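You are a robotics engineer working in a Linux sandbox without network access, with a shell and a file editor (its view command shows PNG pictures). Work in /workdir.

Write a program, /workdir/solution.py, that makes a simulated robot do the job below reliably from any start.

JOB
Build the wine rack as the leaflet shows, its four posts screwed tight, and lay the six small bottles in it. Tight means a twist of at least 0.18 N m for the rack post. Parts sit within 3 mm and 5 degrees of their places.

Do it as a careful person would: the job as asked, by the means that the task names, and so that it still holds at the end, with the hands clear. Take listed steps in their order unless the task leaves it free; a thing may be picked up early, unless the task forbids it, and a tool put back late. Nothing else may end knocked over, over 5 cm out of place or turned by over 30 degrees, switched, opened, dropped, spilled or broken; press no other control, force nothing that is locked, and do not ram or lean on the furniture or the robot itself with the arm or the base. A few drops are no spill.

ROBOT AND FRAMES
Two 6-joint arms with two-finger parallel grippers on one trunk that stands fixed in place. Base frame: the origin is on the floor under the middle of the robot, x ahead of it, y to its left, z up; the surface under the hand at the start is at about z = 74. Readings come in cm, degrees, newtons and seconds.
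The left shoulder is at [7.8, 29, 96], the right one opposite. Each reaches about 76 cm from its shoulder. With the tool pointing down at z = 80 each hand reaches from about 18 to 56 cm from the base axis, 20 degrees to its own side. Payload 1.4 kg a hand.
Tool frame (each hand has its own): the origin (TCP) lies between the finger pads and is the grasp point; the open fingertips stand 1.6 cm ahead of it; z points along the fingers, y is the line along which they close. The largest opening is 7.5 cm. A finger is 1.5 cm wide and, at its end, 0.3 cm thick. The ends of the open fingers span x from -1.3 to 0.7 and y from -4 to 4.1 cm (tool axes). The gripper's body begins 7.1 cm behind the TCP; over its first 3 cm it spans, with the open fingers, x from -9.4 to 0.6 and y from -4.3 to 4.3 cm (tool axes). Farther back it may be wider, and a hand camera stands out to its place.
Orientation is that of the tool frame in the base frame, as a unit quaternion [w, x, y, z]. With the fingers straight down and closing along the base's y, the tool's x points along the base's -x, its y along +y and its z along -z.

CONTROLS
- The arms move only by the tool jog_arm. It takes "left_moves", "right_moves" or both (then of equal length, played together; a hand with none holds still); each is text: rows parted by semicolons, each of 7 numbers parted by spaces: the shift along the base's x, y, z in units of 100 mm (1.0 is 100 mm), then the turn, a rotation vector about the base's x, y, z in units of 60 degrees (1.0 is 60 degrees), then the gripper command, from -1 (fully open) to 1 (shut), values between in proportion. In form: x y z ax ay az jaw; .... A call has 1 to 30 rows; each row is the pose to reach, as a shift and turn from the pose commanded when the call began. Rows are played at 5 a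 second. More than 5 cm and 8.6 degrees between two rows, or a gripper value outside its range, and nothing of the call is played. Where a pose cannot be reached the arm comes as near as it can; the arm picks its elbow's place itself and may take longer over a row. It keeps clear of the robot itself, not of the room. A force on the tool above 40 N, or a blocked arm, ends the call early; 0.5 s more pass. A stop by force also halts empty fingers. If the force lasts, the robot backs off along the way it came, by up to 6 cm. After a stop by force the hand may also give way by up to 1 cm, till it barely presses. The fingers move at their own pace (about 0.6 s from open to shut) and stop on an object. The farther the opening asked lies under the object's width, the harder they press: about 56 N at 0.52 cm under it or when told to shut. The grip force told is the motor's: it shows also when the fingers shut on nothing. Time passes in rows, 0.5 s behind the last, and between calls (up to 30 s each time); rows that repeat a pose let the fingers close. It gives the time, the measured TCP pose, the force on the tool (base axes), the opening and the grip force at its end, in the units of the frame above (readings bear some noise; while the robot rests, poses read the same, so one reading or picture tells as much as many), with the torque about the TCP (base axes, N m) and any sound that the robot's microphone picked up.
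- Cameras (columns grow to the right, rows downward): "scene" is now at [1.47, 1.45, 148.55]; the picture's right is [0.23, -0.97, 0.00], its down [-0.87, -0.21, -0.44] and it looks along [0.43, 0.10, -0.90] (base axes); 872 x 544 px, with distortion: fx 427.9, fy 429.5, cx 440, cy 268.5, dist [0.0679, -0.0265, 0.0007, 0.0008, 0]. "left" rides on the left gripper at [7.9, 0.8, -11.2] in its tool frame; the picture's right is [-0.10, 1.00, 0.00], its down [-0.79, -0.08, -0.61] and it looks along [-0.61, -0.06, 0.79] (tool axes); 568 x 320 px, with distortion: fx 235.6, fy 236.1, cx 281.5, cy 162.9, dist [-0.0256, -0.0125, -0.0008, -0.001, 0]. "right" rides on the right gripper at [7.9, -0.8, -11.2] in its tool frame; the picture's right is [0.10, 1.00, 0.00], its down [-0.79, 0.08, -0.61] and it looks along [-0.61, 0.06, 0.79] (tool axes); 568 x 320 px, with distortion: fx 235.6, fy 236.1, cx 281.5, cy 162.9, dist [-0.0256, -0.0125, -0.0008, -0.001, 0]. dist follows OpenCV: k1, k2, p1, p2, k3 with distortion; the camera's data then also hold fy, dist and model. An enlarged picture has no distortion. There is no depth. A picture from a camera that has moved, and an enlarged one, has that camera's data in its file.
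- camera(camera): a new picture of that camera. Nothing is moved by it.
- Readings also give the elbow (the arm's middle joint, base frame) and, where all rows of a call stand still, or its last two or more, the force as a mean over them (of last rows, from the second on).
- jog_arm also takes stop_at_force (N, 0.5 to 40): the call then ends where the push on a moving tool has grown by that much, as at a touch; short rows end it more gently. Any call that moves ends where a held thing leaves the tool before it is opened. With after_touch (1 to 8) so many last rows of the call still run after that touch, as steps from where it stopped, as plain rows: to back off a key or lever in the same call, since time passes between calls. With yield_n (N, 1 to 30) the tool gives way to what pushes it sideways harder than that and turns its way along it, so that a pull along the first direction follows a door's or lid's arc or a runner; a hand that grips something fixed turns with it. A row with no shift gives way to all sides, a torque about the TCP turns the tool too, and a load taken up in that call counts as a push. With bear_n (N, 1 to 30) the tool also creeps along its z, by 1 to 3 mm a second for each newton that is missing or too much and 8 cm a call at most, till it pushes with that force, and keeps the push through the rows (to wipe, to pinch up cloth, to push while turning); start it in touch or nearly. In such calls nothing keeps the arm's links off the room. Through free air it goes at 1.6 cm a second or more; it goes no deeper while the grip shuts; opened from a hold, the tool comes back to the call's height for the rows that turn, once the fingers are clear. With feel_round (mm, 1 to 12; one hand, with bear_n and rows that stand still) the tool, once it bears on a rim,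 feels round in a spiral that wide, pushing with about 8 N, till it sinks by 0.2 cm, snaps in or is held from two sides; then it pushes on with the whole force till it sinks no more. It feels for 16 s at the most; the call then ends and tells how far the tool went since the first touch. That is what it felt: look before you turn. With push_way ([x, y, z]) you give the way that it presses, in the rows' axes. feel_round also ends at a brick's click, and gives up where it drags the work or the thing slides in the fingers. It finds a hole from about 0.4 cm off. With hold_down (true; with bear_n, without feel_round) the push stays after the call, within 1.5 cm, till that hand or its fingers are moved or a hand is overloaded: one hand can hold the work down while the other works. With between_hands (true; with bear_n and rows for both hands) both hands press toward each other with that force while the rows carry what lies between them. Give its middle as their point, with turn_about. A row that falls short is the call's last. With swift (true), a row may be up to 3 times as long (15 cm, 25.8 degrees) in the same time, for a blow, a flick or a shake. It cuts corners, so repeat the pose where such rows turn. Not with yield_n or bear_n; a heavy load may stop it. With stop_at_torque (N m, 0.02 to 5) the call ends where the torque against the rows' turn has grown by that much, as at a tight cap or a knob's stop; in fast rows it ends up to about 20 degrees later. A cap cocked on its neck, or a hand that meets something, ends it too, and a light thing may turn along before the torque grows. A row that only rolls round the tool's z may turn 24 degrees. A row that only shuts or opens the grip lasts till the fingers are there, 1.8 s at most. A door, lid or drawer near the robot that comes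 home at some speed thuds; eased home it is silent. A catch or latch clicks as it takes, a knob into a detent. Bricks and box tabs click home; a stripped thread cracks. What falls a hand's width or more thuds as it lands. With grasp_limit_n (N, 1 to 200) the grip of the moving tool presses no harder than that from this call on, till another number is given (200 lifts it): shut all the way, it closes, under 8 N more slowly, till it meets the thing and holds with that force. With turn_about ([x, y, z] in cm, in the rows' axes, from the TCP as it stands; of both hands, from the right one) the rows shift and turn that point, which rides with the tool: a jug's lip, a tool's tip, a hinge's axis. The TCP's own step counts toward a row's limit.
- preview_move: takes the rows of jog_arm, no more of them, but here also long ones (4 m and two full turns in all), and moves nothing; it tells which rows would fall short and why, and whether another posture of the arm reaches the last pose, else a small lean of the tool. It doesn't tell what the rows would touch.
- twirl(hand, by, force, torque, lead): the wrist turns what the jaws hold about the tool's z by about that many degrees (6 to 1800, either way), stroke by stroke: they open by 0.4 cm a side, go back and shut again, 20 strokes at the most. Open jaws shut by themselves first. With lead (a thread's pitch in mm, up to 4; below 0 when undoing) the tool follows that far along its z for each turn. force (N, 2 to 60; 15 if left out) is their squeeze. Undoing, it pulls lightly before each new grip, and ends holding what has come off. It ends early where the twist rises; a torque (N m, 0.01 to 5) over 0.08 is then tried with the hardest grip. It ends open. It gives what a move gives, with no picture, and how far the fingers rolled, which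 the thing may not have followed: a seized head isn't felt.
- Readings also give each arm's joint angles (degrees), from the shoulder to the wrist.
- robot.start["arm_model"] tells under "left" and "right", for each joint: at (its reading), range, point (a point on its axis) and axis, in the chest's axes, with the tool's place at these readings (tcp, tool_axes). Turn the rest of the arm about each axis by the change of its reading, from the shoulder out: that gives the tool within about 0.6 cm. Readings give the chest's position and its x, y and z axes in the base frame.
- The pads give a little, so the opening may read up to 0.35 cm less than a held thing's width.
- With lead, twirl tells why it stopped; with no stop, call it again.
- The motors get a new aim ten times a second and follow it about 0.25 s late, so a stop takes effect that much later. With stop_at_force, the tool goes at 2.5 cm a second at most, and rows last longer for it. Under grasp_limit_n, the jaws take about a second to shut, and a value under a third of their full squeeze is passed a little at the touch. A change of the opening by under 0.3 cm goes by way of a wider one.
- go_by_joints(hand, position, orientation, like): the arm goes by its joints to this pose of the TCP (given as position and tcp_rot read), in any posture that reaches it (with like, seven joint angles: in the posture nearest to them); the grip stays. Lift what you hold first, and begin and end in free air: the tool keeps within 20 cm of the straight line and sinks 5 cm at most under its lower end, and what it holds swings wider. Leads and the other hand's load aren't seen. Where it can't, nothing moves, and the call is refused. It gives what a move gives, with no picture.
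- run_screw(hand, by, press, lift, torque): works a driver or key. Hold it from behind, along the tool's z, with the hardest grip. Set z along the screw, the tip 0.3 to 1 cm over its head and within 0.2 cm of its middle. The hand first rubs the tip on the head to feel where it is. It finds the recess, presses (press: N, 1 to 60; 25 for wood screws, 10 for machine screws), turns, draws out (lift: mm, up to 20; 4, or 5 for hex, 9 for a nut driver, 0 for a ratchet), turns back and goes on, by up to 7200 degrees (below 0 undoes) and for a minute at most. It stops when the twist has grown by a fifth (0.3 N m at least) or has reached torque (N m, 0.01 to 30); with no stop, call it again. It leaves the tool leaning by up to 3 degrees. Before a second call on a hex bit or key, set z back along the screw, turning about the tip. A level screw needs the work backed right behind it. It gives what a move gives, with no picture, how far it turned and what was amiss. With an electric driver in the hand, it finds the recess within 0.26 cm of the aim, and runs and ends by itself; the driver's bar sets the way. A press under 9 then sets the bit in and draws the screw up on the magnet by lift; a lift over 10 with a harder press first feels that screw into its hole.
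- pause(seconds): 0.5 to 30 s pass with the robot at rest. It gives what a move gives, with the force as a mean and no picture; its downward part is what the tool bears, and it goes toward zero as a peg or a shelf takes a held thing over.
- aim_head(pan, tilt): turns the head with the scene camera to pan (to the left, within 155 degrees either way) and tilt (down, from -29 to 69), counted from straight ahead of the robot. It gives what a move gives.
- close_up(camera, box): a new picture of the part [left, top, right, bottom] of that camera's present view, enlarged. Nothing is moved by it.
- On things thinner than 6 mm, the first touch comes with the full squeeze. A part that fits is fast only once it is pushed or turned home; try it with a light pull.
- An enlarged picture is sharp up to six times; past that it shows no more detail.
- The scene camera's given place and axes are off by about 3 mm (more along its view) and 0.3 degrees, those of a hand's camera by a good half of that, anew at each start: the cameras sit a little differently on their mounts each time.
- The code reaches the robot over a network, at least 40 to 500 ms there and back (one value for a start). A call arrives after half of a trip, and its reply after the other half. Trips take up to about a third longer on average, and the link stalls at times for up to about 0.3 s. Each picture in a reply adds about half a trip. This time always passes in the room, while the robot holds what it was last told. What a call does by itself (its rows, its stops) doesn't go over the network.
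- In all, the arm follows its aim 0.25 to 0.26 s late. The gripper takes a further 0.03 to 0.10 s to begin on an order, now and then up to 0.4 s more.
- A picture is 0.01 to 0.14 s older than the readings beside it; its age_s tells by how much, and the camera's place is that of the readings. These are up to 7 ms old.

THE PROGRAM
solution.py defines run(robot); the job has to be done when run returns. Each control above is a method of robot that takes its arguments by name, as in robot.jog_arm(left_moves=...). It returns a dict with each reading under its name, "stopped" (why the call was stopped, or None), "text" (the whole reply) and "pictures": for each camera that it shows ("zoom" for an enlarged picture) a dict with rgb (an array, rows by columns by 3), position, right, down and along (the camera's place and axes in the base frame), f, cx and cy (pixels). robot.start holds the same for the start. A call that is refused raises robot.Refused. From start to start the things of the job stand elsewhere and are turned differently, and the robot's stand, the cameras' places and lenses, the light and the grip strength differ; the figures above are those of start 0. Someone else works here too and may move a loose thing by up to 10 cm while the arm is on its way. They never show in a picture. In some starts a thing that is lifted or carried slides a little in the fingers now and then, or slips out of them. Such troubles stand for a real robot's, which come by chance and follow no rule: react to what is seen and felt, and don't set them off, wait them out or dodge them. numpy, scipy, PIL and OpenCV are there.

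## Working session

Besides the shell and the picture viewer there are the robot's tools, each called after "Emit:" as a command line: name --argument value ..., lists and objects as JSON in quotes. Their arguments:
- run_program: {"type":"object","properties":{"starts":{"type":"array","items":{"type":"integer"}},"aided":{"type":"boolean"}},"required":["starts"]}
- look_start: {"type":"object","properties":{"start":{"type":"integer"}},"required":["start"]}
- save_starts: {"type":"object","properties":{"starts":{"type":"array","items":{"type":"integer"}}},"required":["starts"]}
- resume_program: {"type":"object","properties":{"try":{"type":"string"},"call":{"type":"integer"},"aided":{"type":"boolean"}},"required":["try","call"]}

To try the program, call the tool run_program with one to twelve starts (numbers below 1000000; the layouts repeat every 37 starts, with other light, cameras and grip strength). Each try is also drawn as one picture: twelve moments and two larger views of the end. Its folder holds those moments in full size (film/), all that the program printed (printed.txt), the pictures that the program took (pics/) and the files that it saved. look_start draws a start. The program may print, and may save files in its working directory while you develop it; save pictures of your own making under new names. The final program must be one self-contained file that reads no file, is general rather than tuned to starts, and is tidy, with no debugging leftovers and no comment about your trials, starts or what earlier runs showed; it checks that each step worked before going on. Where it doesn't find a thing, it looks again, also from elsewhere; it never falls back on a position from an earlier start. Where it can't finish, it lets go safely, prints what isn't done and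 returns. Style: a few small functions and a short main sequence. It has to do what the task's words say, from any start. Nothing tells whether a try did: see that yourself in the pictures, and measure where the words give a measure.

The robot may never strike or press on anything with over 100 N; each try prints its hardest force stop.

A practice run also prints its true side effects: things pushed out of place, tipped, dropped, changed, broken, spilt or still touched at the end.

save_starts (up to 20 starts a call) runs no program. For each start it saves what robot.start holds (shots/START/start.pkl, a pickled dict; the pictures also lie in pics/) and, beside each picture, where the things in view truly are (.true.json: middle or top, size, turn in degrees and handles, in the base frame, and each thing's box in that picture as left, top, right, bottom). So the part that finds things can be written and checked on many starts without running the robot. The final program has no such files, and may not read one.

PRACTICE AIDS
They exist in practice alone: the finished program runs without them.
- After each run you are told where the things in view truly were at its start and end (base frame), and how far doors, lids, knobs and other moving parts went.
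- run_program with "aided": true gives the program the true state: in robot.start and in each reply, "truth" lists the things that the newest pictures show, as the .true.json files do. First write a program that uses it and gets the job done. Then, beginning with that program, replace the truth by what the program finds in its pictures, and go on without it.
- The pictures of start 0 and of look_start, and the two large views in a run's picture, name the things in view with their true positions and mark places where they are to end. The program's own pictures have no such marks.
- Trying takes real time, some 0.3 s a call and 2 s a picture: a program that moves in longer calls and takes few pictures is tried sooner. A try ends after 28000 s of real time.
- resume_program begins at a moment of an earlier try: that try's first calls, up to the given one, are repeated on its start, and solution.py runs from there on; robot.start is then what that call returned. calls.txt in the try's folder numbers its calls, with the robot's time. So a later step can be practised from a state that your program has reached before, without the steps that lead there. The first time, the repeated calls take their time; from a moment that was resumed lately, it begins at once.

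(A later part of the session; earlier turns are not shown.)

```bash
cd /workdir; cat src/e_*.py
```

```text
# ---------------------------------------------------------------- the robot

PARK = np.array([-125, 8, 78, 80, 90, 0.0])
LAG = np.array([0.45, 1.3, 1.0, 1.0, 0.9, 0.9])
BOTTLE_SAG = np.array([0, 1.5, 1.2, 10, 10, 0])
POSTURE, WIDE, EMPTY = 0.4, 7.5, 0.4
LEANS = np.linspace(-10, 10, 21)
HEAD_VIEW, HAND_VIEW, GRIP_VIEW = np.array([872, 544]), (0, 0, 568, 320), (100, 32, 470, 242)


class Link:
    """Calls the robot's controls and keeps the newest readings."""

    def __init__(self, robot):
        self.robot, self.now = robot, robot.start

    def __call__(self, control, **arguments):
        try:
            reply = getattr(self.robot, control)(**arguments)
        except self.robot.Refused as why:
            raise Trouble(f'{control} was refused: {why}') from None
        self.now = {**self.now, **reply}
        return reply

    def picture(self, camera, box):
        shot = next(iter(self('close_up', camera=camera, box=[int(v) for v in box])['pictures'].values()))
        T = shift(*shot['position'])
        T[:3, :3] = Rotation.from_matrix(np.c_[shot['right'], shot['down'], shot['along']]).as_matrix()
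        return Picture(shot['rgb'], T, shot['f'], (shot['cx'], shot['cy']))


def finger_section(z):
    """A finger's least x and its thickness at z (tool axes)."""
    return np.interp(z, [-6.5, -2.5, 1.6], [-9.4, -3.6, -0.8]), np.interp(z, [-6.5, -2.5, 1.6], [2.4, 1.1, 0.3])


@functools.cache
def hand_balls(side, width):
    """Balls that fill the hand (tool frame); those far from the pads include some slack."""
    balls = []
    for z in (1.45, 0.7, -0.2, -1.2, -2.4, -3.7, -5.0, -6.3):
        back, thick = finger_section(z)
        r = thick / 2
        for x in np.linspace(0.7 - r, back + r, int((0.7 - back) / max(0.8, 2 * r)) + 2):
            balls += [(x, way * (width / 2 + r), z, 1.2 * r) for way in (-1, 1)]
    balls += [(x, y, -8.7, 2.0) for x in (-0.7, -3.2, -5.6, -8.1) for y in (-3, -1, 1, 3)]
    balls += [(-4.4, 0, z, 3.8) for z in (-12, -15, -18)] + [(x, 0.5 * side, -13, 1.7) for x in (1, 3.5, 6)]
    return np.array(balls + [(8.8, 0.8 * side, -12.3, 2.4)])


LINK_BALLS = {0: np.array([(0, 0, z, 6) for z in (20, 26)], float),
              1: np.array([(x, 0, 1 + x / 5, 5.5) for x in (5, 10, 15, 20)]),
              2: np.array([(0, 0, 0, 5), (3.7, 0, 1, 4.5)]),
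              3: np.array([(0, 0, 0, 4), (0, 0, 4, 4.5), (0, 0, 7, 3.5)])}


class Arm:
    """One arm. Its joints truly stand at reading + offset, and their friction makes them stop short of their aim."""

    def __init__(self, link, name):
        self.link, self.name, self.side = link, name, SIDE[name]
        self.aim, self.jaw, self.way = self.reading, WIDE, np.ones(6)
        self.lag, self.sag = LAG.copy(), np.zeros(6)
        self.held, self.grip, self.astray = None, None, False
        # The hand starts turned by some degrees from its reading, but only some millimetres beside it.
        causes = np.eye(15)
        causes[12:, :6] = -jacobian(self.side, self.reading)[:3]
        causes *= [0.7, 0.8, 0.8, 3.5, 2, 2.5, *[POSTURE] * 6, 0.5, 0.6, 0.4]
        self.errors, self.doubt = np.zeros(15), causes @ causes.T

    @property
    def reading(self):
        return np.delete(self.link.now[f'{self.name}_joint angles'], 2)

    @property
    def offset(self):
        return self.errors[:6] + self.errors[6:12]

    @property
    def q(self):
        return self.reading + self.offset

    @property
    def T(self):
        return shift(*self.errors[12:]) @ forward(self.side, self.q)

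    @property
    def width(self):
        return self.link.now[f'{self.name}_width']

    @property
    def torque(self):
        return self.link.now[f'{self.name}_torque']

    @property
    def parked(self):
        return np.abs(self.q - PARK).max() < 8

    def reach(self, T):
        """Joint angles for tool poses, and their margin from the limits."""
        q = inverse(self.side, shift(*-self.errors[12:]) @ T)
        return q, np.minimum(q - self.offset - LOWEST, HIGHEST - q + self.offset).min(-1)

    def nearest(self, T):
        """Like reach, but where a pose is just out of reach the tool leans a little."""
        poses = T.reshape(-1, 4, 4)
        ahead = shift(*poses[:, :3, 3].T) @ turn('z', -self.side * self.reach(poses)[0][:, 0])
        q, margin = self.reach(ahead @ turn('y', LEANS[:, None]) @ inv(ahead) @ poses)
        best = (margin.clip(max=0.5) - 0.1 * np.abs(LEANS[:, None])).argmax(0), np.arange(len(poses))
        return q[best].reshape(*T.shape[:-2], 6), margin[best]

    def joints(self, T):
        q, margin = self.nearest(T)
        if margin.min() < -0.5:
            raise Trouble(f'out of the {self.name} arm\'s reach')
        return q

    def balls(self, q, width=None, loaded=False):
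        """Centres (one set for each row of q) and radii of the balls that fill arm, hand and load."""
        frames = links(self.side, q)
        hand = hand_balls(self.side, round(max(self.width, self.jaw) if width is None else width, 1))
        parts = [(frames[k], balls) for k, balls in LINK_BALLS.items()] + [(frames[-1], hand)]
        if loaded and self.held:
            parts.append((frames[-1] @ self.grip, self.held.kind.balls))
        return np.concatenate([apply(T, b[:, :3]) for T, b in parts], -2) + self.errors[12:], np.concatenate([b[:, 3] for _, b in parts])

    # -------- moving

    def rows(self, aims):
        moves = between(forward(self.side, self.aim), forward(self.side, np.array(aims))) / TWIST_UNITS / [10, 10, 10, 60, 60, 60]
        return ';'.join(' '.join(f'{v:.5f}' for v in (*row, 1 - 2 * self.jaw / WIDE)) for row in moves)

    def paced(self, aims, pace):
        """The aims with more between them, so that no row goes farther than pace cm."""
        out = [self.aim]
        for aim in np.clip(aims, LOWEST, HIGHEST):
            way = forward(self.side, np.linspace(out[-1], aim, 9))
            cm, deg = apart(way[:-1], way[1:])
            rows = max(8 * cm.max() / pace, max(8 * deg.max(), np.abs(aim - out[-1]).max()) / min(8.2, 3 * pace))
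            out += list(np.linspace(out[-1], aim, 2 + int(rows))[1:])
        return out[1:]

    def play(self, aims, pace=3.0, **options):
        """Sends the motors through these aims. Gives why the arm stopped early, or None."""
        aims = self.paced(aims, pace)
        while aims:
            turns = apart(forward(self.side, self.aim), forward(self.side, np.array(aims[:30])))[1]
            count = int(np.cumprod(turns < 168).sum())
            reply = self.link('jog_arm', **{f'{self.name}_moves': self.rows(aims[:count])}, **options)
            self.aim, aims = self.reading if reply['stopped'] else aims[count - 1], aims[count:]
            self.astray |= 'out of reach' in reply['text']
            self.carry()
            if reply['stopped']:
                return reply['stopped']

    def push(self, aims, pace=3.0, **options):
        stopped = self.play(aims, pace, **options)
        if stopped:
            raise Trouble(f'the {self.name} arm was stopped: {stopped}')

    def carry(self):
        if self.held:
            self.held.T = self.T @ self.grip

    def load(self, q):
        """How far the motors have to aim beyond q to bear what the hand holds; only a bottle weighs enough to tell."""
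        if not self.held or self.held.kind is not BOTTLE:
            return 0
        heights = (forward(self.side, q + np.eye(7, 6)) @ self.grip @ shift(z=7))[:, 2, 3]
        return BOTTLE_SAG * (heights[:6] - heights[6])

    def leads(self, path):
        """Aims that take the joints along the path in spite of their friction and load."""
        aims, last, lead = [], self.q, self.aim - self.reading
        for q in path:
            moving = np.abs(q - last) > 0.1
            self.way = np.where(moving, np.sign(q - last), self.way)
            lead, last = np.where(moving, self.sag + self.load(q) + self.lag * self.way, lead), np.where(moving, q, last)
            aims.append(q - self.offset + lead)
        return aims

    def follow(self, path, pace=3.0, free=True, rest=1):
        """Takes the joints along a path. Where that ends in free air, what they lack tells of their friction and load."""
        moving = np.abs(np.array(path) - self.q).max(0) > 0.1
        aims = self.leads(path)
        self.push(aims + aims[-1:] * rest, pace)
        if free:
            error = np.clip(path[-1] - self.q, -1, 1) * moving
            self.sag = np.clip(self.sag + 0.5 * error, -3, 3)
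            self.lag = np.clip(self.lag + 0.25 * error * self.way + 0.05 * (LAG - self.lag), 0.4 * LAG, 1.8 * LAG)

    def glide(self, T, pace=1.0, free=True):
        """Takes the tool along a straight line."""
        self.follow(self.joints(straight(self.T, T, pace, 2.5 * pace)), 1.5 * pace + 2, free)

    def withdraw(self, T):
        """Takes the tool along a straight line, as far as it reaches."""
        q, margin = self.nearest(straight(self.T, T))
        self.follow(q[:max(1, np.cumprod(margin > -2).sum())], 3.5)

    def settle(self, T, within, tries=3):
        """Corrects the tool's pose till it is near enough; height counts half."""
        for _ in range(tries):
            if norm((T - self.T)[:3, 3] * [1, 1, 0.5]) < within and apart(T, self.T)[1] < 8 * within:
                return
            self.glide(T)

    def wiggle(self, T, size, rows=16):
        """Aims at T while each joint swings across its friction by some degrees more."""
        aim = self.joints(T) - self.offset + self.sag
        swing = np.sin(2 * np.pi * np.arange(1, rows + 1)[:, None] / [4.3, 5.2, 6.1, 4.7, 3.9, 7.3] + RNG.uniform(0, 6.3, 6))
        self.push([*(aim + swing * (self.lag + size * np.array([1, 1, 1, 1.7, 1.7, 3]))), aim], 4.5)

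    def relax(self):
        """Stops pressing."""
        self.push([self.reading + self.sag])

    def set_jaw(self, width, **options):
        self.jaw = float(np.clip(width, 0, WIDE))
        self.push([self.aim] * 3, **options)

    def resync(self):
        """Makes the motors' aim known again."""
        now = self.link.now
        self.link('go_by_joints', hand=self.name, position=now[f'{self.name}_position'], orientation=now[f'{self.name}_tcp_rot'],
                  like=now[f'{self.name}_joint angles'])
        self.aim, self.sag, self.astray = np.delete(now[f'{self.name}_joint angles'], 2), np.zeros(6), False

    # -------- the joints' errors: a lasting part, one that changes with the posture, and a shift of the whole arm

    def forget_posture(self, degrees):
        keep = np.r_[np.ones(6), np.full(6, np.exp(-degrees / 40)), np.ones(3)]
        self.errors *= keep
        self.doubt = self.doubt * np.outer(keep, keep) + np.diag(1 - keep ** 2) * POSTURE ** 2

    def pose_doubt(self):
        H = np.c_[np.tile(jacobian(self.side, self.q), 2), np.eye(6, 3)]
        return H, H @ self.doubt @ H.T + spread(0.03, 0.05)

    def learn(self, T, cov):
        """Takes in that the tool was seen at T."""
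        for _ in range(2):
            H, before = self.pose_doubt()
            gain = self.doubt @ H.T @ inv(before)
            self.errors += gain @ between(self.T, T)
        after = inv(inv(before) + inv(cov + spread(0.1, 0.2)))
        self.doubt -= gain @ (before - after) @ gain.T
        self.carry()

    def picture(self, box):
        """What the hand's camera sees in this box of its view, with the robot masked."""
        picture = self.link.picture(self.name, box)
        picture.T = self.T @ inv(forward(self.side, self.reading)) @ picture.T
        picture.hide_trunk()
        for way in (-1, 1):
            for ends in ((1.7, -2.5), (-2.5, -7.1)):
                picture.hide(apply(self.T, np.array([
                    (x, way * (self.width / 2 + y), z) for z in ends for back, thick in [finger_section(z)] for x in (0.7, back) for y in (0, thick)])))
        picture.hide(apply(self.T, grid((0.8, -9.4), (-4.4, 4.4), (-6.9, -10.1))))
        return picture
```

```bash
cd /workdir; cat src/f_*.py
```

```text
# ---------------------------------------------------------------- the cell: what is where, looking at it, and moving through it

FEW = 25


def block(name, size, T):
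    return Thing(Kind(name, size, [Slab(size, 0.05)]), T)


class Cell:
    """things holds all that has been found; those that are built in are also in rack, and posts not yet tight also in slack.

    misses holds the arm and the tool's pose of each grasp that has failed."""

    def __init__(self, robot):
        self.link = Link(robot)
        self.arms = [Arm(self.link, name) for name in SIDE]
        self.things, self.rack, self.slack, self.misses, self.wary, self.drags = [], [], [], [], True, 0
        self.fixed = [block('trunk', (40, 90, 30), shift(TRUNK_FRONT - 20, 0, TRUNK_TOP - 30)), block('neck', (16, 16, 70), shift(0, 0, 86))]
        self.fixed += [block('shoulder', (13, 13, 14), shift(6, y, 86)) for y in (-30, 30)]
        self.head, self.head_fix, self.lens = None, np.eye(4), robot.start['pictures']['scene']['dist']

    def all(self, *kinds):
        return [t for t in self.things if t.kind in kinds]

    def loose(self, kinds=LOOSE):
        return [t for t in self.all(*kinds) if t not in self.rack and all(t is not arm.held for arm in self.arms)]

    @property
    def base(self):
        return self.rack[0]

    def release(self, thing):
        """Counts the thing as loose again."""
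        self.rack, self.slack = ([t for t in things if t is not thing] for things in (self.rack, self.slack))

    # -------- looking

    def head_boxes(self, points):
        u = (self.head.pixels(points) - self.head.centre) / self.head.f
        r2 = (u ** 2).sum(1, keepdims=True).clip(0, 1.5)
        u = u * (1 + self.lens[0] * r2 + self.lens[1] * r2 ** 2) * self.head.f + self.head.centre
        return u.min(0), u.max(0)

    def head_picture(self, low, high):
        """An enlarged picture from the head that holds this box of its view, with the arms masked."""
        half = HEAD_VIEW * np.clip(((high - low) / HEAD_VIEW).max(), 0.22, 1) / 2
        middle = np.clip((low + high) / 2, half, HEAD_VIEW - half)
        picture = self.link.picture('scene', np.r_[middle - half, middle + half])
        picture.T = self.head_fix @ picture.T
        picture.hide_trunk()
        for arm in self.arms:
            picture.hide_balls(*arm.balls(arm.q, arm.width))
        return picture

    def close_up(self, things, margin=12):
        low, high = self.head_boxes(np.vstack([t.balls[0] for t in things]))
        return self.head_picture(low - margin, high + margin)

    def overview(self):
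        """The whole table from the head, with both arms out of the way."""
        for arm in self.arms:
            self.park(arm)
        low, high = np.clip(self.head_boxes(grid((18, 84), (-78, 78), TABLE)), 0, HEAD_VIEW)
        size = HEAD_VIEW * (high[0] - low[0] + 24) / 3 / HEAD_VIEW[0]
        corners = grid(np.linspace(low[0], high[0] - size[0], 3), (high[1] - size[1], high[1] - 2 * size[1] + 10))
        return mosaic([self.head_picture(corner, corner + size) for corner in corners])

    def look(self, arm, again=True):
        """Takes a picture with the hand's camera and learns from the things in it where the hand truly is."""
        picture, T = arm.picture(HAND_VIEW), arm.T
        riders = {rider: inv(T) @ rider.T for rider in (picture, arm.held) if rider}
        landmarks = [t for t in self.things if t is not arm.held and t.dist(T[:3, 3], 40) < 40]
        doubt, fits = arm.pose_doubt()[1], []

        def ride(tool):
            for rider, mount in riders.items():
                rider.T = tool @ mount

        for cov in (1.5 * doubt, 3 * doubt + spread(0.8, 1.2), 3 * doubt + spread(0.8, 1.2)):
            ride(inv(search([picture], landmarks, self.things, T[:3, 3], cov)) @ T)
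            after = adjust([picture], landmarks, self.things, [(riders, T[:3, 3], cov)])[1]
            found, count = support([picture], landmarks, self.things)
            fits.append((found - 20 / max(1, count), picture.T @ inv(riders[picture]), after))
            ride(T)
            if fits[-1][0] > 0.68:
                break
        share, seen, after = max(fits, key=lambda fit: fit[0])
        if share > 0.5:
            arm.learn(seen, after)
            ride(seen)
            arm.carry()
        elif again:
            self.link('pause', seconds=1.5)
            arm.carry()
            return self.look(arm, False)
        return picture, share > 0.5

    def track(self, pictures, things, cov, centre=None):
        """Fits things, as one body, to pictures. Gives the share of their edges that are found, and how many show."""
        centre, before = things[0].middle if centre is None else centre, [t.T for t in things]
        motion = search(pictures, things, self.things, centre, cov)
        for thing in things:
            thing.T = motion @ thing.T
        adjust(pictures, things, self.things, [(things, centre, cov)])
        share, count = support(pictures, things, self.things)
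        if share < 0.5 or count < FEW:
            for thing, T in zip(things, before):
                thing.T = T
        return share, count

    # -------- moving

    def gaps(self, centres, radii, skip=()):
        """For the table and each obstacle, how far each set of balls keeps from it."""
        low, high = centres.reshape(-1, 3).min(0) - 9, centres.reshape(-1, 3).max(0) + 9
        gaps = {None: (centres[..., 2] - TABLE - radii).min(-1)}
        for thing in self.fixed + self.things:
            reach = np.abs(thing.T[:3, :3]) @ thing.kind.size / 2
            if thing not in skip and (thing.middle + reach > low).all() and (thing.middle - reach < high).all():
                gaps[thing] = (thing.dist(centres, 9.0) - radii).min(-1)
        return gaps

    def clearance(self, arm, q):
        return np.min(list(self.gaps(*arm.balls(q, loaded=True), [arm.held]).values()), 0)

    def route(self, arm, goal):
        """Joint angles to pass through to the goal, clear of everything."""
        ends = np.array([arm.q, goal])
        tight = self.clearance(arm, ends)
        weight = np.array([1, 1, 0.8, 0.5, 0.45, 0.3])

        def free(a, b):
            q = np.linspace(a, b, 2 + int(np.abs((b - a) * weight).sum() / 2))
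            need = np.minimum(2.2, (tight - 0.3 + 0.05 * np.abs((q[:, None] - ends) * weight).sum(-1)).min(1))
            return (self.clearance(arm, q) > need).all()

        def grow(tree, target):
            near = min(tree, key=lambda path: norm((path[-1] - target) * weight))
            q = near[-1] + (target - near[-1]) * min(1, 20 / norm((target - near[-1]) * weight))
            if free(near[-1], q):
                tree.append(near + [q])
                return tree[-1]

        if free(*ends):
            return [goal]
        trees = [[ends[0]]], [[goal]]
        for k in range(1200):
            target = ends[0] + RNG.uniform() * (goal - ends[0]) + RNG.normal(size=6) * RNG.uniform(5, 20 + k / 10) - [0, 8, 4, 0, 0, 0]
            new = grow(trees[k % 2], np.clip(target, LOWEST + 6, HIGHEST - 6))
            if new:
                other = min(trees[1 - k % 2], key=lambda path: norm((path[-1] - new[-1]) * weight))
                if free(new[-1], other[-1]):
                    path = (new + other[::-1])[::1 - 2 * (k % 2)]
                    break
        else:
            raise Trouble(f'no free way for the {arm.name} arm')
        for _ in range(25):
            i, j = np.sort(RNG.integers(len(path) - 1, size=2))
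            a, b = (path[k] + RNG.uniform() * (path[k + 1] - path[k]) for k in (i, j))
            if i < j and free(a, b):
                path[i + 1:j + 1] = [a, b]
        return path[1:]

    def travel(self, arm, goal):
        for other in self.arms:
            if other is not arm and np.abs(goal - PARK).max() > 1:
                self.park(other)
        if arm.astray:
            arm.resync()
        path = self.route(arm, goal)
        arm.forget_posture(norm(goal - arm.q))
        arm.follow(path, rest=4)
        if arm.astray or np.abs(goal - arm.q).max() > 5:
            arm.resync()
        if np.abs(goal - arm.q).max() > 2.5:
            arm.follow([goal], rest=3)

    def park(self, arm):
        if not arm.parked:
            self.travel(arm, PARK)


# ---------------------------------------------------------------- taking stock

ALL_KINDS = (BASE, LEAFLET, BOARD, *LOOSE)
LOOKOUTS = ((30, 8, 82, 82, 90, 45), (-25, 20, 70, 80, 100, -65), (5, 38, 46, 82, 80, -105))
MORE_LOOKOUTS = ((-15, 35, 47, 82, 90, 110), (-55, 10, 80, 82, 90, -70), (25, 30, 56, 82, 90, -112))


def lacking(cell):
    return [kind for kind in ALL_KINDS if len(cell.all(kind)) < kind.count]


def weed(cell, picture, built=()):
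    """Forgets the loose things, and these built ones, that are not where the picture should show them. Gives them."""
    lost = [t for t in (*cell.loose(), *cell.slack, *built) if gone(picture, t, cell.things)]
    for thing in lost:
        cell.release(thing)
        cell.things.remove(thing)
    return lost


def look_around(cell, view, anyway=()):
    """Looks down on the table from above all things, for those that the head's view lacks; last, makes do with fainter finds."""
    pictures = [view]
    for lookouts, arm, k in itertools.product((LOOKOUTS, MORE_LOOKOUTS), cell.arms, range(3)):
        if lookouts is anyway or lacking(cell):
            cell.travel(arm, np.array(lookouts[k], float))
            picture, placed = cell.look(arm)
            if placed:
                pictures.append(picture)
                for some in pictures[::-1] if weed(cell, picture) else [picture]:
                    find(some, cell.things, lacking(cell))
    for strict, picture in itertools.product((0.75, 0.6), pictures):
        if lacking(cell):
            sure = list(cell.things)
            find(picture, cell.things, lacking(cell), strict)
            cell.things = [t for t in cell.things if t in sure or not any(gone(other, t, cell.things) for other in pictures)]


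def get_ready(cell):
    """Clears the head's view, finds everything, and learns how the cameras and the joints err."""
    for arm in cell.arms:
        arm.resync()
        arm.push([arm.aim + [0, -12, 0, -8, 0, 0], np.r_[PARK[0], -12, 100, 70, PARK[4:]], PARK], 4)
    cell.link('aim_head', pan=0, tilt=60)
    cell.head = cell.link.picture('scene', (0, 0, *HEAD_VIEW))
    view = cell.overview()
    find(view, cell.things, ALL_KINDS)
    parts, given = cell.all(BASE, *LOOSE), view.T
    adjust([view], parts, cell.things, [([view], view.eye, spread([0.02, 0.02, 0.4], [0.3, 0.3, 0.01]))]
           + [([t], t.middle, sliding(1, 2)) for t in parts], (3, 2, 1.5, 1.2))
    for thing in cell.all(BOARD, LEAFLET):
        cell.track([view], [thing], sliding(1.2, 1))
    cell.head_fix = view.T @ inv(given)
    cell.head.T = cell.head_fix @ cell.head.T
    look_around(cell, view, anyway=LOOKOUTS)
    if not cell.all(BASE):
        raise Trouble('the base was not found')
    cell.rack = cell.all(BASE)


def survey(cell):
    """Finds out anew where everything is."""
    view = cell.overview()
    if not any(cell.track([view], cell.rack, sliding(cm, 3 * cm))[0] > 0.6 for cm in (0.5, 2, 5, 5, 8, 8)):
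        raise Trouble('the rack was not found')
    for thing in cell.all(BOARD) + cell.loose():
        cell.track([view], [thing], leeway(thing, 0.4))
    weed(cell, view)
    find(view, cell.things, lacking(cell))
    look_around(cell, view)
```

```bash
cd /workdir; cat src/g_*.py
```

```text
# ---------------------------------------------------------------- planning how a thing gets to its place

APPROACH, LIFT = 7.0, 5.0
RELAY, BLOCKED, UNCHECKED = 3.0, 10.0, 1.0


class Grasp(NamedTuple):
    """The tool's pose in the thing's frame, what lies between the pads, and whether the thing can be built in like this."""
    G: np.ndarray
    width: float
    cost: float
    final: bool = False


def round_grasp(height, tilt, roll, back=0.0):
    """tilt is counted from the thing's top; with roll 0 the camera is on the side of its top."""
    return shift(back, 0, height) @ turn('y', 180 + tilt) @ turn('z', roll)


def bar_grasps(width, floor, places):
    """Across a bar, with the fingertips at the height floor; places holds x, cost and final."""
    grasps = []
    for (x, cost, final), tilt in itertools.product(places, (0, -15, 15, -30, 30, -45)):
        G = turn('y', 180 + tilt)
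        lowest = apply(G, grid((-0.8, 0.7), 0, 1.6))[:, 2].min()
        grasps.append(Grasp(shift(x, 0, floor - lowest) @ G, width, cost + (tilt / 30) ** 2, final))
    return grasps


RAIL_GRASPS = bar_grasps(2.0, 0.7, [(-3.75, 0, True), (3.75, 0, True), (-10.6, 3, False), (10.6, 3, False)])
GRASPS = {
    BOTTLE_RAIL: RAIL_GRASPS,
    NECK_RAIL: RAIL_GRASPS,
    TIE: bar_grasps(2.4, 0.15, [(0, 0, True), (-2.5, 0.8, True), (2.5, 0.8, True), (-5.5, 2, False), (5.5, 2, False)]),
    POST: [Grasp(round_grasp(5.2, 15, 180), 2.5, 0, True)]
    + [Grasp(round_grasp(5.2, tilt, roll), 2.5, 0.3) for tilt in (0, 35, 50) for roll in (0, 180)]
    + [Grasp(round_grasp(5.8, 63, 180), 2.5, 2)]
    + [Grasp(round_grasp(4.5, tilt, roll, 0.7), 2.5, 1) for tilt in (50, 65, 80, 100, 125) for roll in (0, 180)],
    BOTTLE: [Grasp(round_grasp(7.5, tilt, roll), 5.0, abs(tilt - 65) / 60, True) for tilt in (42, 52, 62, 90, 115) for roll in (0, 180)]
    + [Grasp(round_grasp(3.5, tilt, roll), 5.0, 2) for tilt in (120, 140) for roll in (0, 180)]
    + [Grasp(round_grasp(16, tilt, roll), 2.45, 1.5) for tilt, roll in ((0, 0), (30, 180), (60, 180), (90, 0))],
    STUD: [Grasp(round_grasp(3.5, tilt, 180), 0.8, abs(tilt - 15) / 40) for tilt in (0, 15, 35)]}


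class Step(NamedTuple):
    """The arm takes the thing with the tool at source and lets go of it at goal. blockers would be in the way."""
    cost: float
    arm: Arm
    thing: Thing
    grasp: Grasp
    source: np.ndarray
    goal: np.ndarray
    final: bool
    blockers: list


def strain(margin):
    return np.where(margin > 2, 2.5 * np.exp(-margin.clip(0) / 6), np.inf)


def judge(cell, arm, thing, T, grasp, sweep=1, opening=1.4):
    """Cost of each symmetric way to hold the thing at T, and for each the loose things in the way.

    With sweep, so many ways in a row have to be free."""
    tools = T @ thing.kind.symmetries @ grasp.G
    ways = np.stack([tools @ shift(z=-d) for d in np.linspace(0, APPROACH, 4)] + [shift(z=d) @ tools for d in (LIFT / 2, LIFT)], 1)
    q, margin = arm.reach(ways)
    centres, radii = arm.balls(q, grasp.width + opening)
    gaps = {t: gap.min(1) for t, gap in cell.gaps(centres, radii, [thing]).items()}
    if thing is not arm.held:
        gaps[thing] = (Thing(thing.kind, T).dist(centres[:, :4], 7.0) - radii).min((1, 2)) + 0.3
    # The robot keeps its arms off the trunk by their readings, not by where they truly are.
    as_read = cell.fixed[0].dist(arm.balls(q - arm.offset, grasp.width + opening)[0] - arm.errors[12:]) - radii
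    costs, blocked = strain(margin.min(1)) + 3 * np.exp(-as_read.min((1, 2)).clip(-3) / 0.9), {}
    for cm, deg in (apart(tool, tools) for other, tool in cell.misses if other is arm):
        costs += 1.5 * ((cm < 3) & (deg < 25))
    lifted = apply(shift(z=np.linspace(0, LIFT, 4)) @ T, thing.kind.balls[:, :3])
    crowding = [t for t, gap in cell.gaps(lifted, thing.kind.balls[:, 3], [thing]).items() if gap.min() < -0.6 and t in cell.loose()]
    for other, gap in gaps.items():
        if other is None or other is thing or other.kind in (BOARD, BASE):
            costs += np.where(gap > -0.05, 0.3 * np.exp(-gap.clip(0) / 0.5), np.inf)
        elif other in cell.loose():
            blocked[other] = gap < 0.2
            costs += np.where(blocked[other], BLOCKED, 3 * np.exp(-gap.clip(0) / 0.6))
        else:
            gap = gap - (1 if other.kind is LEAFLET else 0 if other in cell.rack else 0.3)
            costs += np.where(gap > 0.1, 3 * np.exp(-gap.clip(0) / 0.6), np.inf)
    worst = np.argmax([np.roll(costs, k) for k in range(sweep)], 0)
    worst = (np.arange(len(costs)) - worst) % len(costs)
    return costs[worst] + BLOCKED * len(crowding), [crowding + [t for t in blocked if blocked[t][k]] for k in worst]


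def rough_costs(arm, kind, poses):
    """For each pose and grasp, a guess at the cost that heeds only the arm's reach and the table."""
    tools = poses[:, None, None] @ kind.symmetries @ np.array([g.G for g in GRASPS[kind]])[:, None]
    hand = hand_balls(arm.side, 4.0)[::3]
    above = (tools[..., 2, :3] @ hand[:, :3].T - hand[:, 3]).min(-1) + tools[..., 2, 3] > TABLE - 0.3
    costs = np.full(above.shape, np.inf)
    costs[above] = strain(np.minimum(arm.reach(tools[above])[1], arm.reach(shift(z=LIFT) @ tools[above])[1]))
    return costs.min(-1) + UNCHECKED


def free_spots(cell, thing, rests, count):
    """Poses in which the thing may be put down, on the boards, near them or on the base, and their costs."""
    flats, kind, n = cell.all(BOARD, BASE), thing.kind, 10 * count
    corners = np.vstack([apply(t.T, grid((-1, 1), (-1, 1), 0) * t.kind.size / 2) for t in flats])
    low, high = corners.min(0) - [2, 11, 0], corners.max(0) + [5, 11, 0]
    place, yaw = RNG.uniform(low, high, (n, 3)), RNG.uniform(0, 360, n)
    place[::3, 1], yaw[::2] = RNG.normal(cell.base.middle[1], 10, len(place[::3])), np.round(yaw[::2] / 90) * 90
    place[:, 2] = level(place, flats)
    T = shift(*place.T) @ turn('z', yaw) @ np.array(rests)[RNG.integers(len(rests), size=n)]
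    centres, radii = apply(T, kind.balls[:, :3]), kind.balls[:, 3]
    foot = np.concatenate([centres[:, ::2] + d for d in grid((-1, 1), (-1, 1), 0) * (0.5 + 0.4 * kind.size[1])], 1)
    rise, outer = level(foot, flats) - place[:, 2:], norm((foot - place[:, None])[..., :2], axis=-1) > max(7, 0.25 * kind.size[0])
    firm = (((rise == 0) | (rise < 0) & outer) & ((foot > low) & (foot < high))[..., :2].all(-1)).all(1)
    T, centres = T[firm], centres[firm]
    gap = (norm(centres[:, :, None] - apply(cell.base.T, STUDS + UP * 3), axis=-1).min(2) - radii).min(1)
    gap = np.min([gap] + [g for t, g in cell.gaps(centres, radii, [thing, *flats]).items() if t], 0)
    T, gap = T[gap > 1.5][:count], gap[gap > 1.5][:count]
    return T, np.exp(-gap / 4) + 1.5 * (T[:, 2, 2] < 0.5) + norm(T[:, :3, 3] - thing.middle, axis=1) / 60


def cheapest_chain(costs, first_spot, first_goal):
    """costs[pose, hold] lists the starts, then the spots for regrasping, then the goals.

    Gives the least cost and the chain of (pose, hold), each pair of which is one carry."""
    starts, spots, goals = np.split(costs, [first_spot, first_goal])
    so_far, chains, best = starts.min(0), [[(s, h)] for h, s in enumerate(starts.argmin(0))], (np.inf, [])
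    for _ in range(3):
        total = so_far + goals
        goal, hold = np.unravel_index(total.argmin(), total.shape)
        if total.min() < best[0]:
            best = total.min(), chains[hold] + [(first_goal + goal, hold)]
        if not len(spots):
            break
        down = so_far + spots
        up, came = down.min(1, keepdims=True) + spots + RELAY, down.argmin(1)
        so_far, chains = up.min(0), [chains[came[s]] + [(first_spot + s, came[s]), (first_spot + s, h)] for h, s in enumerate(up.argmin(0))]
    return best


def starting_poses(thing):
    """A bar may also be taken as if it were rolled a little: the pads turn it to fit."""
    rolls = np.array([0] if thing.kind.round else [0, -12, 12, -24, 24])
    return thing.T @ shift(z=np.abs(rolls) / 30) @ turn('x', rolls), np.abs(rolls) / 3


def first_step(cell, thing, goals, goal_costs, final, relays, limit):
    """The first carry of the cheapest way to one of the goals, or None. Only the holds that look best are judged in full."""
    kind, (starts, start_costs) = thing.kind, starting_poses(thing)
    spots, spot_costs = free_spots(cell, thing, kind.rests[:1 + kind.round], relays) if relays else (np.zeros((0, 4, 4)), [])
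    poses, holds = np.concatenate([starts, spots, goals]), list(itertools.product(cell.arms, GRASPS[kind]))
    first_spot, first_goal = len(starts), len(starts) + len(spots)
    extra = (np.r_[start_costs, spot_costs, goal_costs][:, None] + [grasp.cost for _, grasp in holds]) / 2
    extra[first_goal:, [final and not grasp.final for _, grasp in holds]] = np.inf
    costs, judged = np.hstack([rough_costs(arm, kind, poses) for arm in cell.arms]) + extra, {}
    while True:
        total, chain = cheapest_chain(costs, first_spot, first_goal)
        fresh = [link for link in chain if link not in judged]
        if total >= limit:
            return None
        if not fresh:
            break
        pose, hold = min(fresh, key=lambda link: first_spot <= link[0] < first_goal)
        arm, grasp = holds[hold]
        ways, blockers = judge(cell, arm, thing, poses[pose], grasp, 7 if final and kind is POST and pose >= first_goal else 1)
        judged[pose, hold] = poses[pose] @ kind.symmetries[ways.argmin()], blockers[ways.argmin()]
        costs[pose, hold] = ways.min() + extra[pose, hold]
        if len(judged) % 100 == 0:
            costs += [[2.0 * ((p, h) not in judged) for h in range(len(holds))] for p in range(len(poses))]
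    (arm, grasp), (source, here), (goal, there) = holds[chain[0][1]], judged[chain[0]], judged[chain[1]]
    return Step(total, arm, thing, grasp, source, goal, final and len(chain) == 2, here + there + judged[chain[-1]][1])


def best_step(cell, things, goals, goal_costs=None, final=True):
    """The best next carry for getting one of the things to one of the goals."""
    best, goal_costs = None, np.zeros(len(goals)) if goal_costs is None else goal_costs
    for relays, thing in itertools.product((0, 150, 500), things * bool(len(goals))):
        if not best or best.cost > {0: 0, 150: RELAY + 4 * UNCHECKED, 500: 2 * BLOCKED}[relays]:
            best = first_step(cell, thing, goals, goal_costs, final, relays, best.cost if best else 4 * BLOCKED) or best
    if not best:
        raise Trouble(f'no way to move a {things[0].kind.name}')
    return best


def step_aside(cell, thing):
    """A carry that takes the thing away from where it is, and keeps it from the rack and the strip between the boards."""
    spots, costs = free_spots(cell, thing, thing.kind.rests[:1 + (thing.T[2, 2] < 0.5 and thing.kind.round)], 400)
    sideways = np.abs(apply(spots, thing.kind.balls[:, :3])[..., 1] - building_site(cell)[1, 3]).min(1)
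    ok = (sideways > 22) & (norm(spots[:, :3, 3] - thing.T[:3, 3], axis=1) > 10)
    crowding = 4 * np.exp((22 - sideways) / 8) * (thing.kind is BOTTLE)
    return best_step(cell, [thing], spots[ok], (2 * costs + crowding)[ok], final=False)


def building_site(cell):
    """Where both arms reach the base well: crosswise between the boards, its y pointing away from the robot."""
    return shift(37.5, table_middle(cell.things, cell.base.middle[1]), TABLE) @ turn('z', -90)
```

```bash
cd /workdir; cat src/h_*.py
```

```text
# ---------------------------------------------------------------- taking things and putting them down

def sight(cell, arm, body, cov):
    """Looks with the hand's camera and makes sure of where these things, one body, are, as far as they show."""
    picture, _ = cell.look(arm)
    share, count = cell.track([picture], body, cov)
    if share < 0.5 and count >= FEW:
        raise Trouble(f'the {body[0].kind.name} is not where it was')
    return picture


def two_views(cell, arm, thing):
    """Enlarged pictures of a thing at the rack, from the hand and from the head. Both cameras are placed by the rack."""
    whole = sight(cell, arm, cell.rack, sliding(0.3, 0.7))
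    near, above = arm.picture(GRIP_VIEW), cell.close_up(cell.rack + [thing])
    above.T = inv(search([above], cell.rack, cell.things, cell.base.middle, spread([0.3, 0.3, 0.1], [0.05, 0.05, 0.5]))) @ above.T
    adjust([whole, near, above], cell.rack, cell.things,
           [([whole, near], arm.T[:3, 3], spread(0.2, 0.4)), ([above], cell.base.middle, spread(0.2, [0.05, 0.05, 0.4]))], (3, 2, 1.5))
    return [near, above]


def reach_for(cell, step, body):
    """Brings the open fingers round the step's thing (a part of body), looking at it again and again on the way."""
    arm, tool = step.arm, step.source @ step.grasp.G
    hold, openings = inv(body[0].T) @ tool, (3.0, 2.4, 1.9, 1.4)
    costs = [judge(cell, arm, step.thing, step.source, step.grasp, opening=opening)[0][0] + 0.25 * k for k, opening in enumerate(openings)]
    q, margin = arm.reach(shift(z=np.array([12.0, 8, 4, 0])) @ tool @ shift(z=-APPROACH))
    arm.set_jaw(step.grasp.width + openings[np.argmin(costs)])
    cell.travel(arm, q[np.argmax(np.minimum(margin / 2, cell.clearance(arm, q)).clip(max=1.5))])
    picture, _ = cell.look(arm)
    if cell.wary and weed(cell, picture):
        raise Trouble('something has been moved')
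    cell.track([picture], body, leeway(body[0], 0.5))
    cell.travel(arm, arm.joints(body[0].T @ hold @ shift(z=-APPROACH)))
    sight(cell, arm, body, leeway(body[0], 0.5))
    arm.glide(body[0].T @ hold @ shift(z=-0.55 * APPROACH))
    sight(cell, arm, body, leeway(body[0], 0.25))
    arm.glide(body[0].T @ hold @ shift(z=-0.4 * APPROACH))
    arm.settle(body[0].T @ hold @ shift(z=-0.4 * APPROACH), 0.3)
    arm.glide(body[0].T @ hold)
    arm.settle(body[0].T @ hold, 0.2)


def shut(arm, grasp, force):
    arm.set_jaw(0, grasp_limit_n=force)
    if abs(arm.width - grasp.width) > 0.4:
        arm.push([arm.aim] * 5)
    if abs(arm.width - grasp.width) > 0.4:
        arm.set_jaw(grasp.width + 2)
        raise Trouble('the fingers did not close on it')


def squared(kind, grip):
    """The thing's pose in the hand once the pads have centred it and turned it to fit."""
    across = unit(np.cross(grip[:3, 2], [0, 1, 0]))
    side = np.cross(across, grip[:3, 2]) if kind.round else grip[:3, 1]
    grip = twist(np.r_[0, 0, 0, np.cross(side * np.sign(side[1]), [0, 1, 0])], np.zeros(3)) @ grip
    return shift(y=-grip[1, 3]) @ grip


def see_grip(cell, arm, pictures, doubt=1.0):
    """Sees how the held thing sits in the fingers; it may have slid or turned between the pads. False if it is not made out."""
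    axes = np.kron(np.eye(2), arm.T[:3, :3])
    slight, slid = spread(0.25, [0.7, doubt, 0.7]), spread([0.9, 0.2, 0.9], [0.8, 9, 0.8])
    tries, before = [], arm.held.T
    for cov, handicap in ((slight, 0), (slid, 0.06), (slid, 0.06)):
        arm.held.T = before
        tries.append((cell.track(pictures, [arm.held], axes @ cov @ axes.T, arm.T[:3, 3])[0] - handicap, arm.held.T))
        if tries[-1][0] > 0.82:
            break
    share, arm.held.T = max(tries, key=lambda pair: pair[0])
    arm.grip = inv(arm.T) @ arm.held.T
    return share > 0.45


def check_grip(cell, arm, pictures, doubt=1.0):
    if arm.width < EMPTY or not see_grip(cell, arm, pictures, doubt):
        raise Trouble(f'the {arm.held.kind.name} does not sit in the fingers as it should')


def lift(arm, height):
    top = shift(z=height) @ arm.T
    for _ in range(3):
        if (top - arm.T)[2, 3] > 1.2:
            arm.withdraw(top)


def pick(cell, step):
    arm, thing, planned = step.arm, step.thing, inv(step.thing.T) @ step.source
    cell.misses.append((arm, step.source @ step.grasp.G))
    reach_for(cell, step, [thing])
    shut(arm, step.grasp, 200)
    arm.held, arm.grip = thing, squared(thing.kind, inv(arm.T) @ thing.T @ planned)
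    lift(arm, LIFT + 2 * (thing.kind is BOTTLE))
    check_grip(cell, arm, [arm.picture(GRIP_VIEW)], 2)
    cell.misses.pop()


def let_go(arm, opening=1.5):
    arm.relax()
    arm.held = None
    arm.set_jaw(max(arm.jaw, arm.width + opening * (arm.jaw == 0)))
    arm.withdraw(arm.T @ shift(z=-APPROACH))


def carry(cell, arm, goal, height=LIFT):
    cell.travel(arm, arm.joints(shift(z=height) @ goal @ inv(arm.grip)))


def set_down(cell, arm, goal):
    thing = arm.held
    carry(cell, arm, goal)
    cell.look(arm)
    see_grip(cell, arm, [arm.picture(GRIP_VIEW)])
    for height in (2, 0.8):
        arm.glide(shift(z=height) @ goal @ inv(arm.grip))
    arm.glide(shift(z=-0.35) @ goal @ inv(arm.grip), 0.5, free=False)
    thing.T = shift(*(thing.T - goal)[:2, 3]) @ goal
    let_go(arm, 2)
    sight(cell, arm, [thing], leeway(thing, 0.7))


def put_away(cell, arm):
    """Puts what the hand holds on the nearest free spot."""
    thing, grasp = arm.held, Grasp(inv(arm.grip), arm.width, 0)
    spots, costs = free_spots(cell, thing, thing.kind.rests[:1 + thing.kind.round], 300)
    for spot in spots[np.argsort(costs + 3 * (cell.base.dist(spots[:, :3, 3]) < 5))]:
        ways = judge(cell, arm, thing, spot, grasp)[0]
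        if ways.min() < BLOCKED / 2:
            return set_down(cell, arm, spot @ thing.kind.symmetries[ways.argmin()])
    raise Trouble(f'no room to put the {thing.kind.name} down')


def leave_here(cell, arm):
    """Lowers what the hand holds till it meets something, and lets go."""
    q, margin = arm.nearest(shift(z=-np.arange(0, 40, 0.5)) @ arm.T)
    arm.follow(q[:1 + np.cumprod((margin > 0) & (cell.clearance(arm, q) > -0.3))[1:].sum()], free=False)
    let_go(arm)


# ---------------------------------------------------------------- building things in

class Fitting:
    """The thing that an arm holds, and its place in the base's frame."""

    def __init__(self, cell, arm, place):
        self.cell, self.arm, self.thing, self.place = cell, arm, arm.held, place
        self.aside = np.eye(4)

    def tool(self, height):
        return shift(z=height) @ self.cell.base.T @ self.place @ self.aside @ inv(self.arm.grip)

    def off(self, place):
        """How far the thing's ends are from a place, in the base's axes."""
        ends = self.thing.kind.ends
        return apply(inv(self.cell.base.T) @ self.thing.T, ends) - apply(place, ends)

    @property
    def miss(self):
        return self.off(self.place)

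    def watch(self, doubt=1.0):
        check_grip(self.cell, self.arm, two_views(self.cell, self.arm, self.thing), doubt)

    def arrive(self, height):
        """Brings the thing over its place, and makes sure that the hand has room there with the grip as it now is."""
        cell, arm = self.cell, self.arm
        carry(cell, arm, cell.base.T @ self.place, max(LIFT, height + 3))
        self.watch()
        centres, radii = arm.balls(arm.joints(self.tool(0)))
        if min(cell.gaps(centres, radii, [self.thing]).values()) < -0.5:
            raise Trouble(f'the {self.thing.kind.name} has slid in the fingers')

    def hover(self, height, within):
        """Comes down in steps. As they all go one way the joints' friction stays the same, and each can make up for the last one's error."""
        for attempt in range(3):
            for above in (1.9, 1.2, 0.6, 0):
                self.arm.glide(self.tool(height + above))
                if attempt == 0 and above > 1.5:
                    self.watch()
                if self.miss[:, 2].min() > height + above + 2:
                    raise Trouble(f'something is in the way of the {self.thing.kind.name}')
            if norm(self.off(self.place @ self.aside)[:2 - (self.thing.kind is POST), :2], axis=1).max() < within * (1 + attempt / 3):
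                return

    def thread(self, pin, seat):
        """Puts the thing's holes over pins that reach so high above its place, till it is no higher than seat."""
        self.arrive(pin)
        for attempt in range(12):
            self.hover(pin + 0.3, 0.12)
            self.arm.glide(self.tool(pin - 1), 0.5, free=False)
            for size in (None, 0.3, 0.6, 0.8):
                self.watch(2)
                highest = self.miss[:, 2].max()
                if highest < seat and np.abs(self.miss[0, :2]).max() < 0.3:
                    return
                if highest > pin - 0.3 or size == 0.8 or np.abs(self.miss[:, :2]).max() > 0.6:
                    break
                if size:
                    self.arm.wiggle(self.tool(seat - 1.3), size)
                else:
                    self.arm.glide(self.tool(seat - 1), 0.6, free=False)
            self.arm.withdraw(shift(z=pin + 1.5 - self.miss[:, 2].min()) @ self.arm.T)
            x, y, yaw = RNG.normal(size=3) * min(0.025 * attempt, 0.1)
            self.aside = shift(x, y) @ turn('z', 3 * yaw)
        raise Trouble(f'the {self.thing.kind.name} does not go on')

    def lay(self):
        """Lays a bottle into the notches."""
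        self.arrive(0)
        for attempt in range(6):
            self.hover(0.4, 0.2)
            self.arm.glide(self.tool(-0.3), 0.5, free=False)
            self.watch(2)
            if (np.abs(self.miss) < [0.45, 0.13 + 0.02 * attempt, 0.5 + 0.1 * attempt]).all():
                return
        raise Trouble('the bottle does not lie well')

    def finish(self):
        """Lets go, and sees that the thing sits in its place."""
        cell, thing = self.cell, self.thing
        let_go(self.arm)
        thing.T = cell.base.T @ self.place
        share = cell.track(two_views(cell, self.arm, thing), [thing], spread(0.3, 1))[0]
        if share < 0.5 or (np.abs(self.miss) > ([0.6, 0.55, 0.8] if thing.kind is BOTTLE else [0.35, 0.35, 0.4])).any():
            raise Trouble(f'the {thing.kind.name} does not sit in its place')
        thing.T = cell.base.T @ shift(y=self.miss[:, 1].mean() / 2 * (thing.kind is BOTTLE)) @ self.place
        cell.rack.append(thing)


# ---------------------------------------------------------------- screwing the posts

SQUEEZE, FREE, TIGHT, LONGEST_STROKE = 200, 0.22, 0.42, 165


def stroke_ends(cell, arm, post, grasp):
    """The angles about the post, counted from its x, between which the hand is free to turn."""
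    free = judge(cell, arm, post, post.T, grasp, opening=2.4)[0] < BLOCKED / 2
    up, down = (15 * np.argmin(np.r_[way[:12], False]) for way in (free[1:], free[:0:-1]))
    if up + down < 45:
        raise Trouble('no room to turn the post')
    up = min(up, max(LONGEST_STROKE - down, (LONGEST_STROKE + up - down) / 2))
    return up, -min(down, LONGEST_STROKE - up)


def screw(cell, arm, post, grasp):
    """Turns a post, which the fingers are round, stroke by stroke till it withstands a firm twist."""
    top, bottom = stroke_ends(cell, arm, post, grasp)

    def angle():
        return heading((inv(post.T) @ arm.T @ inv(grasp.G))[:3, 0])

    def arc(by, tool, height):
        turns = turn('z', np.linspace(0, by, 2 + int(abs(by) / 7.5))[1:])
        return arm.nearest(post.T @ shift(z=height) @ turns @ inv(post.T) @ tool)[0]

    def withstands(tool):
        for by in (5, 9, 13):
            arm.push(arm.leads(arc(-by, tool, 0)[[-1, -1, -1]]))
            if not FREE < arm.torque[2] < TIGHT:
                break
        return arm.torque[2] >= TIGHT

    for stroke in range(1900 // int(top - bottom)):
        shut(arm, grasp, SQUEEZE)
        if stroke and withstands(arm.T):
            return let_go(arm, 2.4)
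        if angle() > bottom + 5:
            arm.play(arm.leads(arc(bottom - angle(), arm.T, -0.15)), stop_at_torque=0.3)
        arm.held = None
        arm.set_jaw(grasp.width + 2.4)
        arm.follow(arc(top - angle(), post.T @ turn('z', angle()) @ grasp.G, 0.1))
        if stroke % 4 == 0:
            sight(cell, arm, cell.rack, sliding(0.3, 0.7))
        arm.settle(shift(z=0.1) @ post.T @ turn('z', top) @ grasp.G, 0.2)
    raise Trouble('the post does not get tight')


def tighten(cell, arm, post, grasp):
    """Screws the post, and sees that it has gone all the way down."""
    screw(cell, arm, post, grasp)
    seen = Thing(POST, post.T)
    pictures, others = two_views(cell, arm, post), [t for t in cell.things if t is not post]
    adjust(pictures, [seen], others, [([seen], seen.middle, spread([0.1, 0.1, 0.4], 0.5))], (8, 5, 3, 2, 1.5))
    if support(pictures, [seen], others)[0] < 0.5 or seen.middle[2] - post.middle[2] > 0.3:
        raise Trouble('the post is not screwed down')
    cell.slack.remove(post)


def tighten_again(cell, post):
    grasp = GRASPS[POST][0]
    costs = [judge(cell, arm, post, post.T, grasp, 7)[0] for arm in cell.arms]
    arm, way = np.unravel_index(np.argmin(costs), np.shape(costs))
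    if costs[arm][way] > BLOCKED / 2:
        raise Trouble('the post is out of reach')
    post.T = post.T @ POST.symmetries[way]
    reach_for(cell, Step(0, cell.arms[arm], post, grasp, post.T, post.T, True, []), cell.rack)
    tighten(cell, cell.arms[arm], post, grasp)


# ---------------------------------------------------------------- one carry

def build_in(cell, step, place):
    fitting, thing = Fitting(cell, step.arm, place), step.thing
    if thing.kind is POST:
        fitting.thread(STUD_TOP - SLAB - TAB, 0.7)
        step.arm.held, thing.T = None, cell.base.T @ place
        cell.rack.append(thing)
        cell.slack.append(thing)
        return tighten(cell, step.arm, thing, step.grasp)
    if thing.kind is BOTTLE:
        fitting.lay()
    else:
        fitting.thread((STUD_TOP if place[2, 3] < STUD_TOP else SLAB + TAB + POST.size[2]) - place[2, 3], 0.5)
    fitting.finish()


def perform(cell, step):
    """Makes one carry; or, if things are in its way, takes one of them aside."""
    for _ in range(3):
        if step.blockers:
            step = step_aside(cell, step.blockers[0])
    if step.blockers:
        raise Trouble(f'too much is in the way of the {step.thing.kind.name}')
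    place = inv(cell.base.T) @ step.goal
    pick(cell, step)
    if step.final:
        build_in(cell, step, place)
    else:
        set_down(cell, step.arm, step.goal)
```

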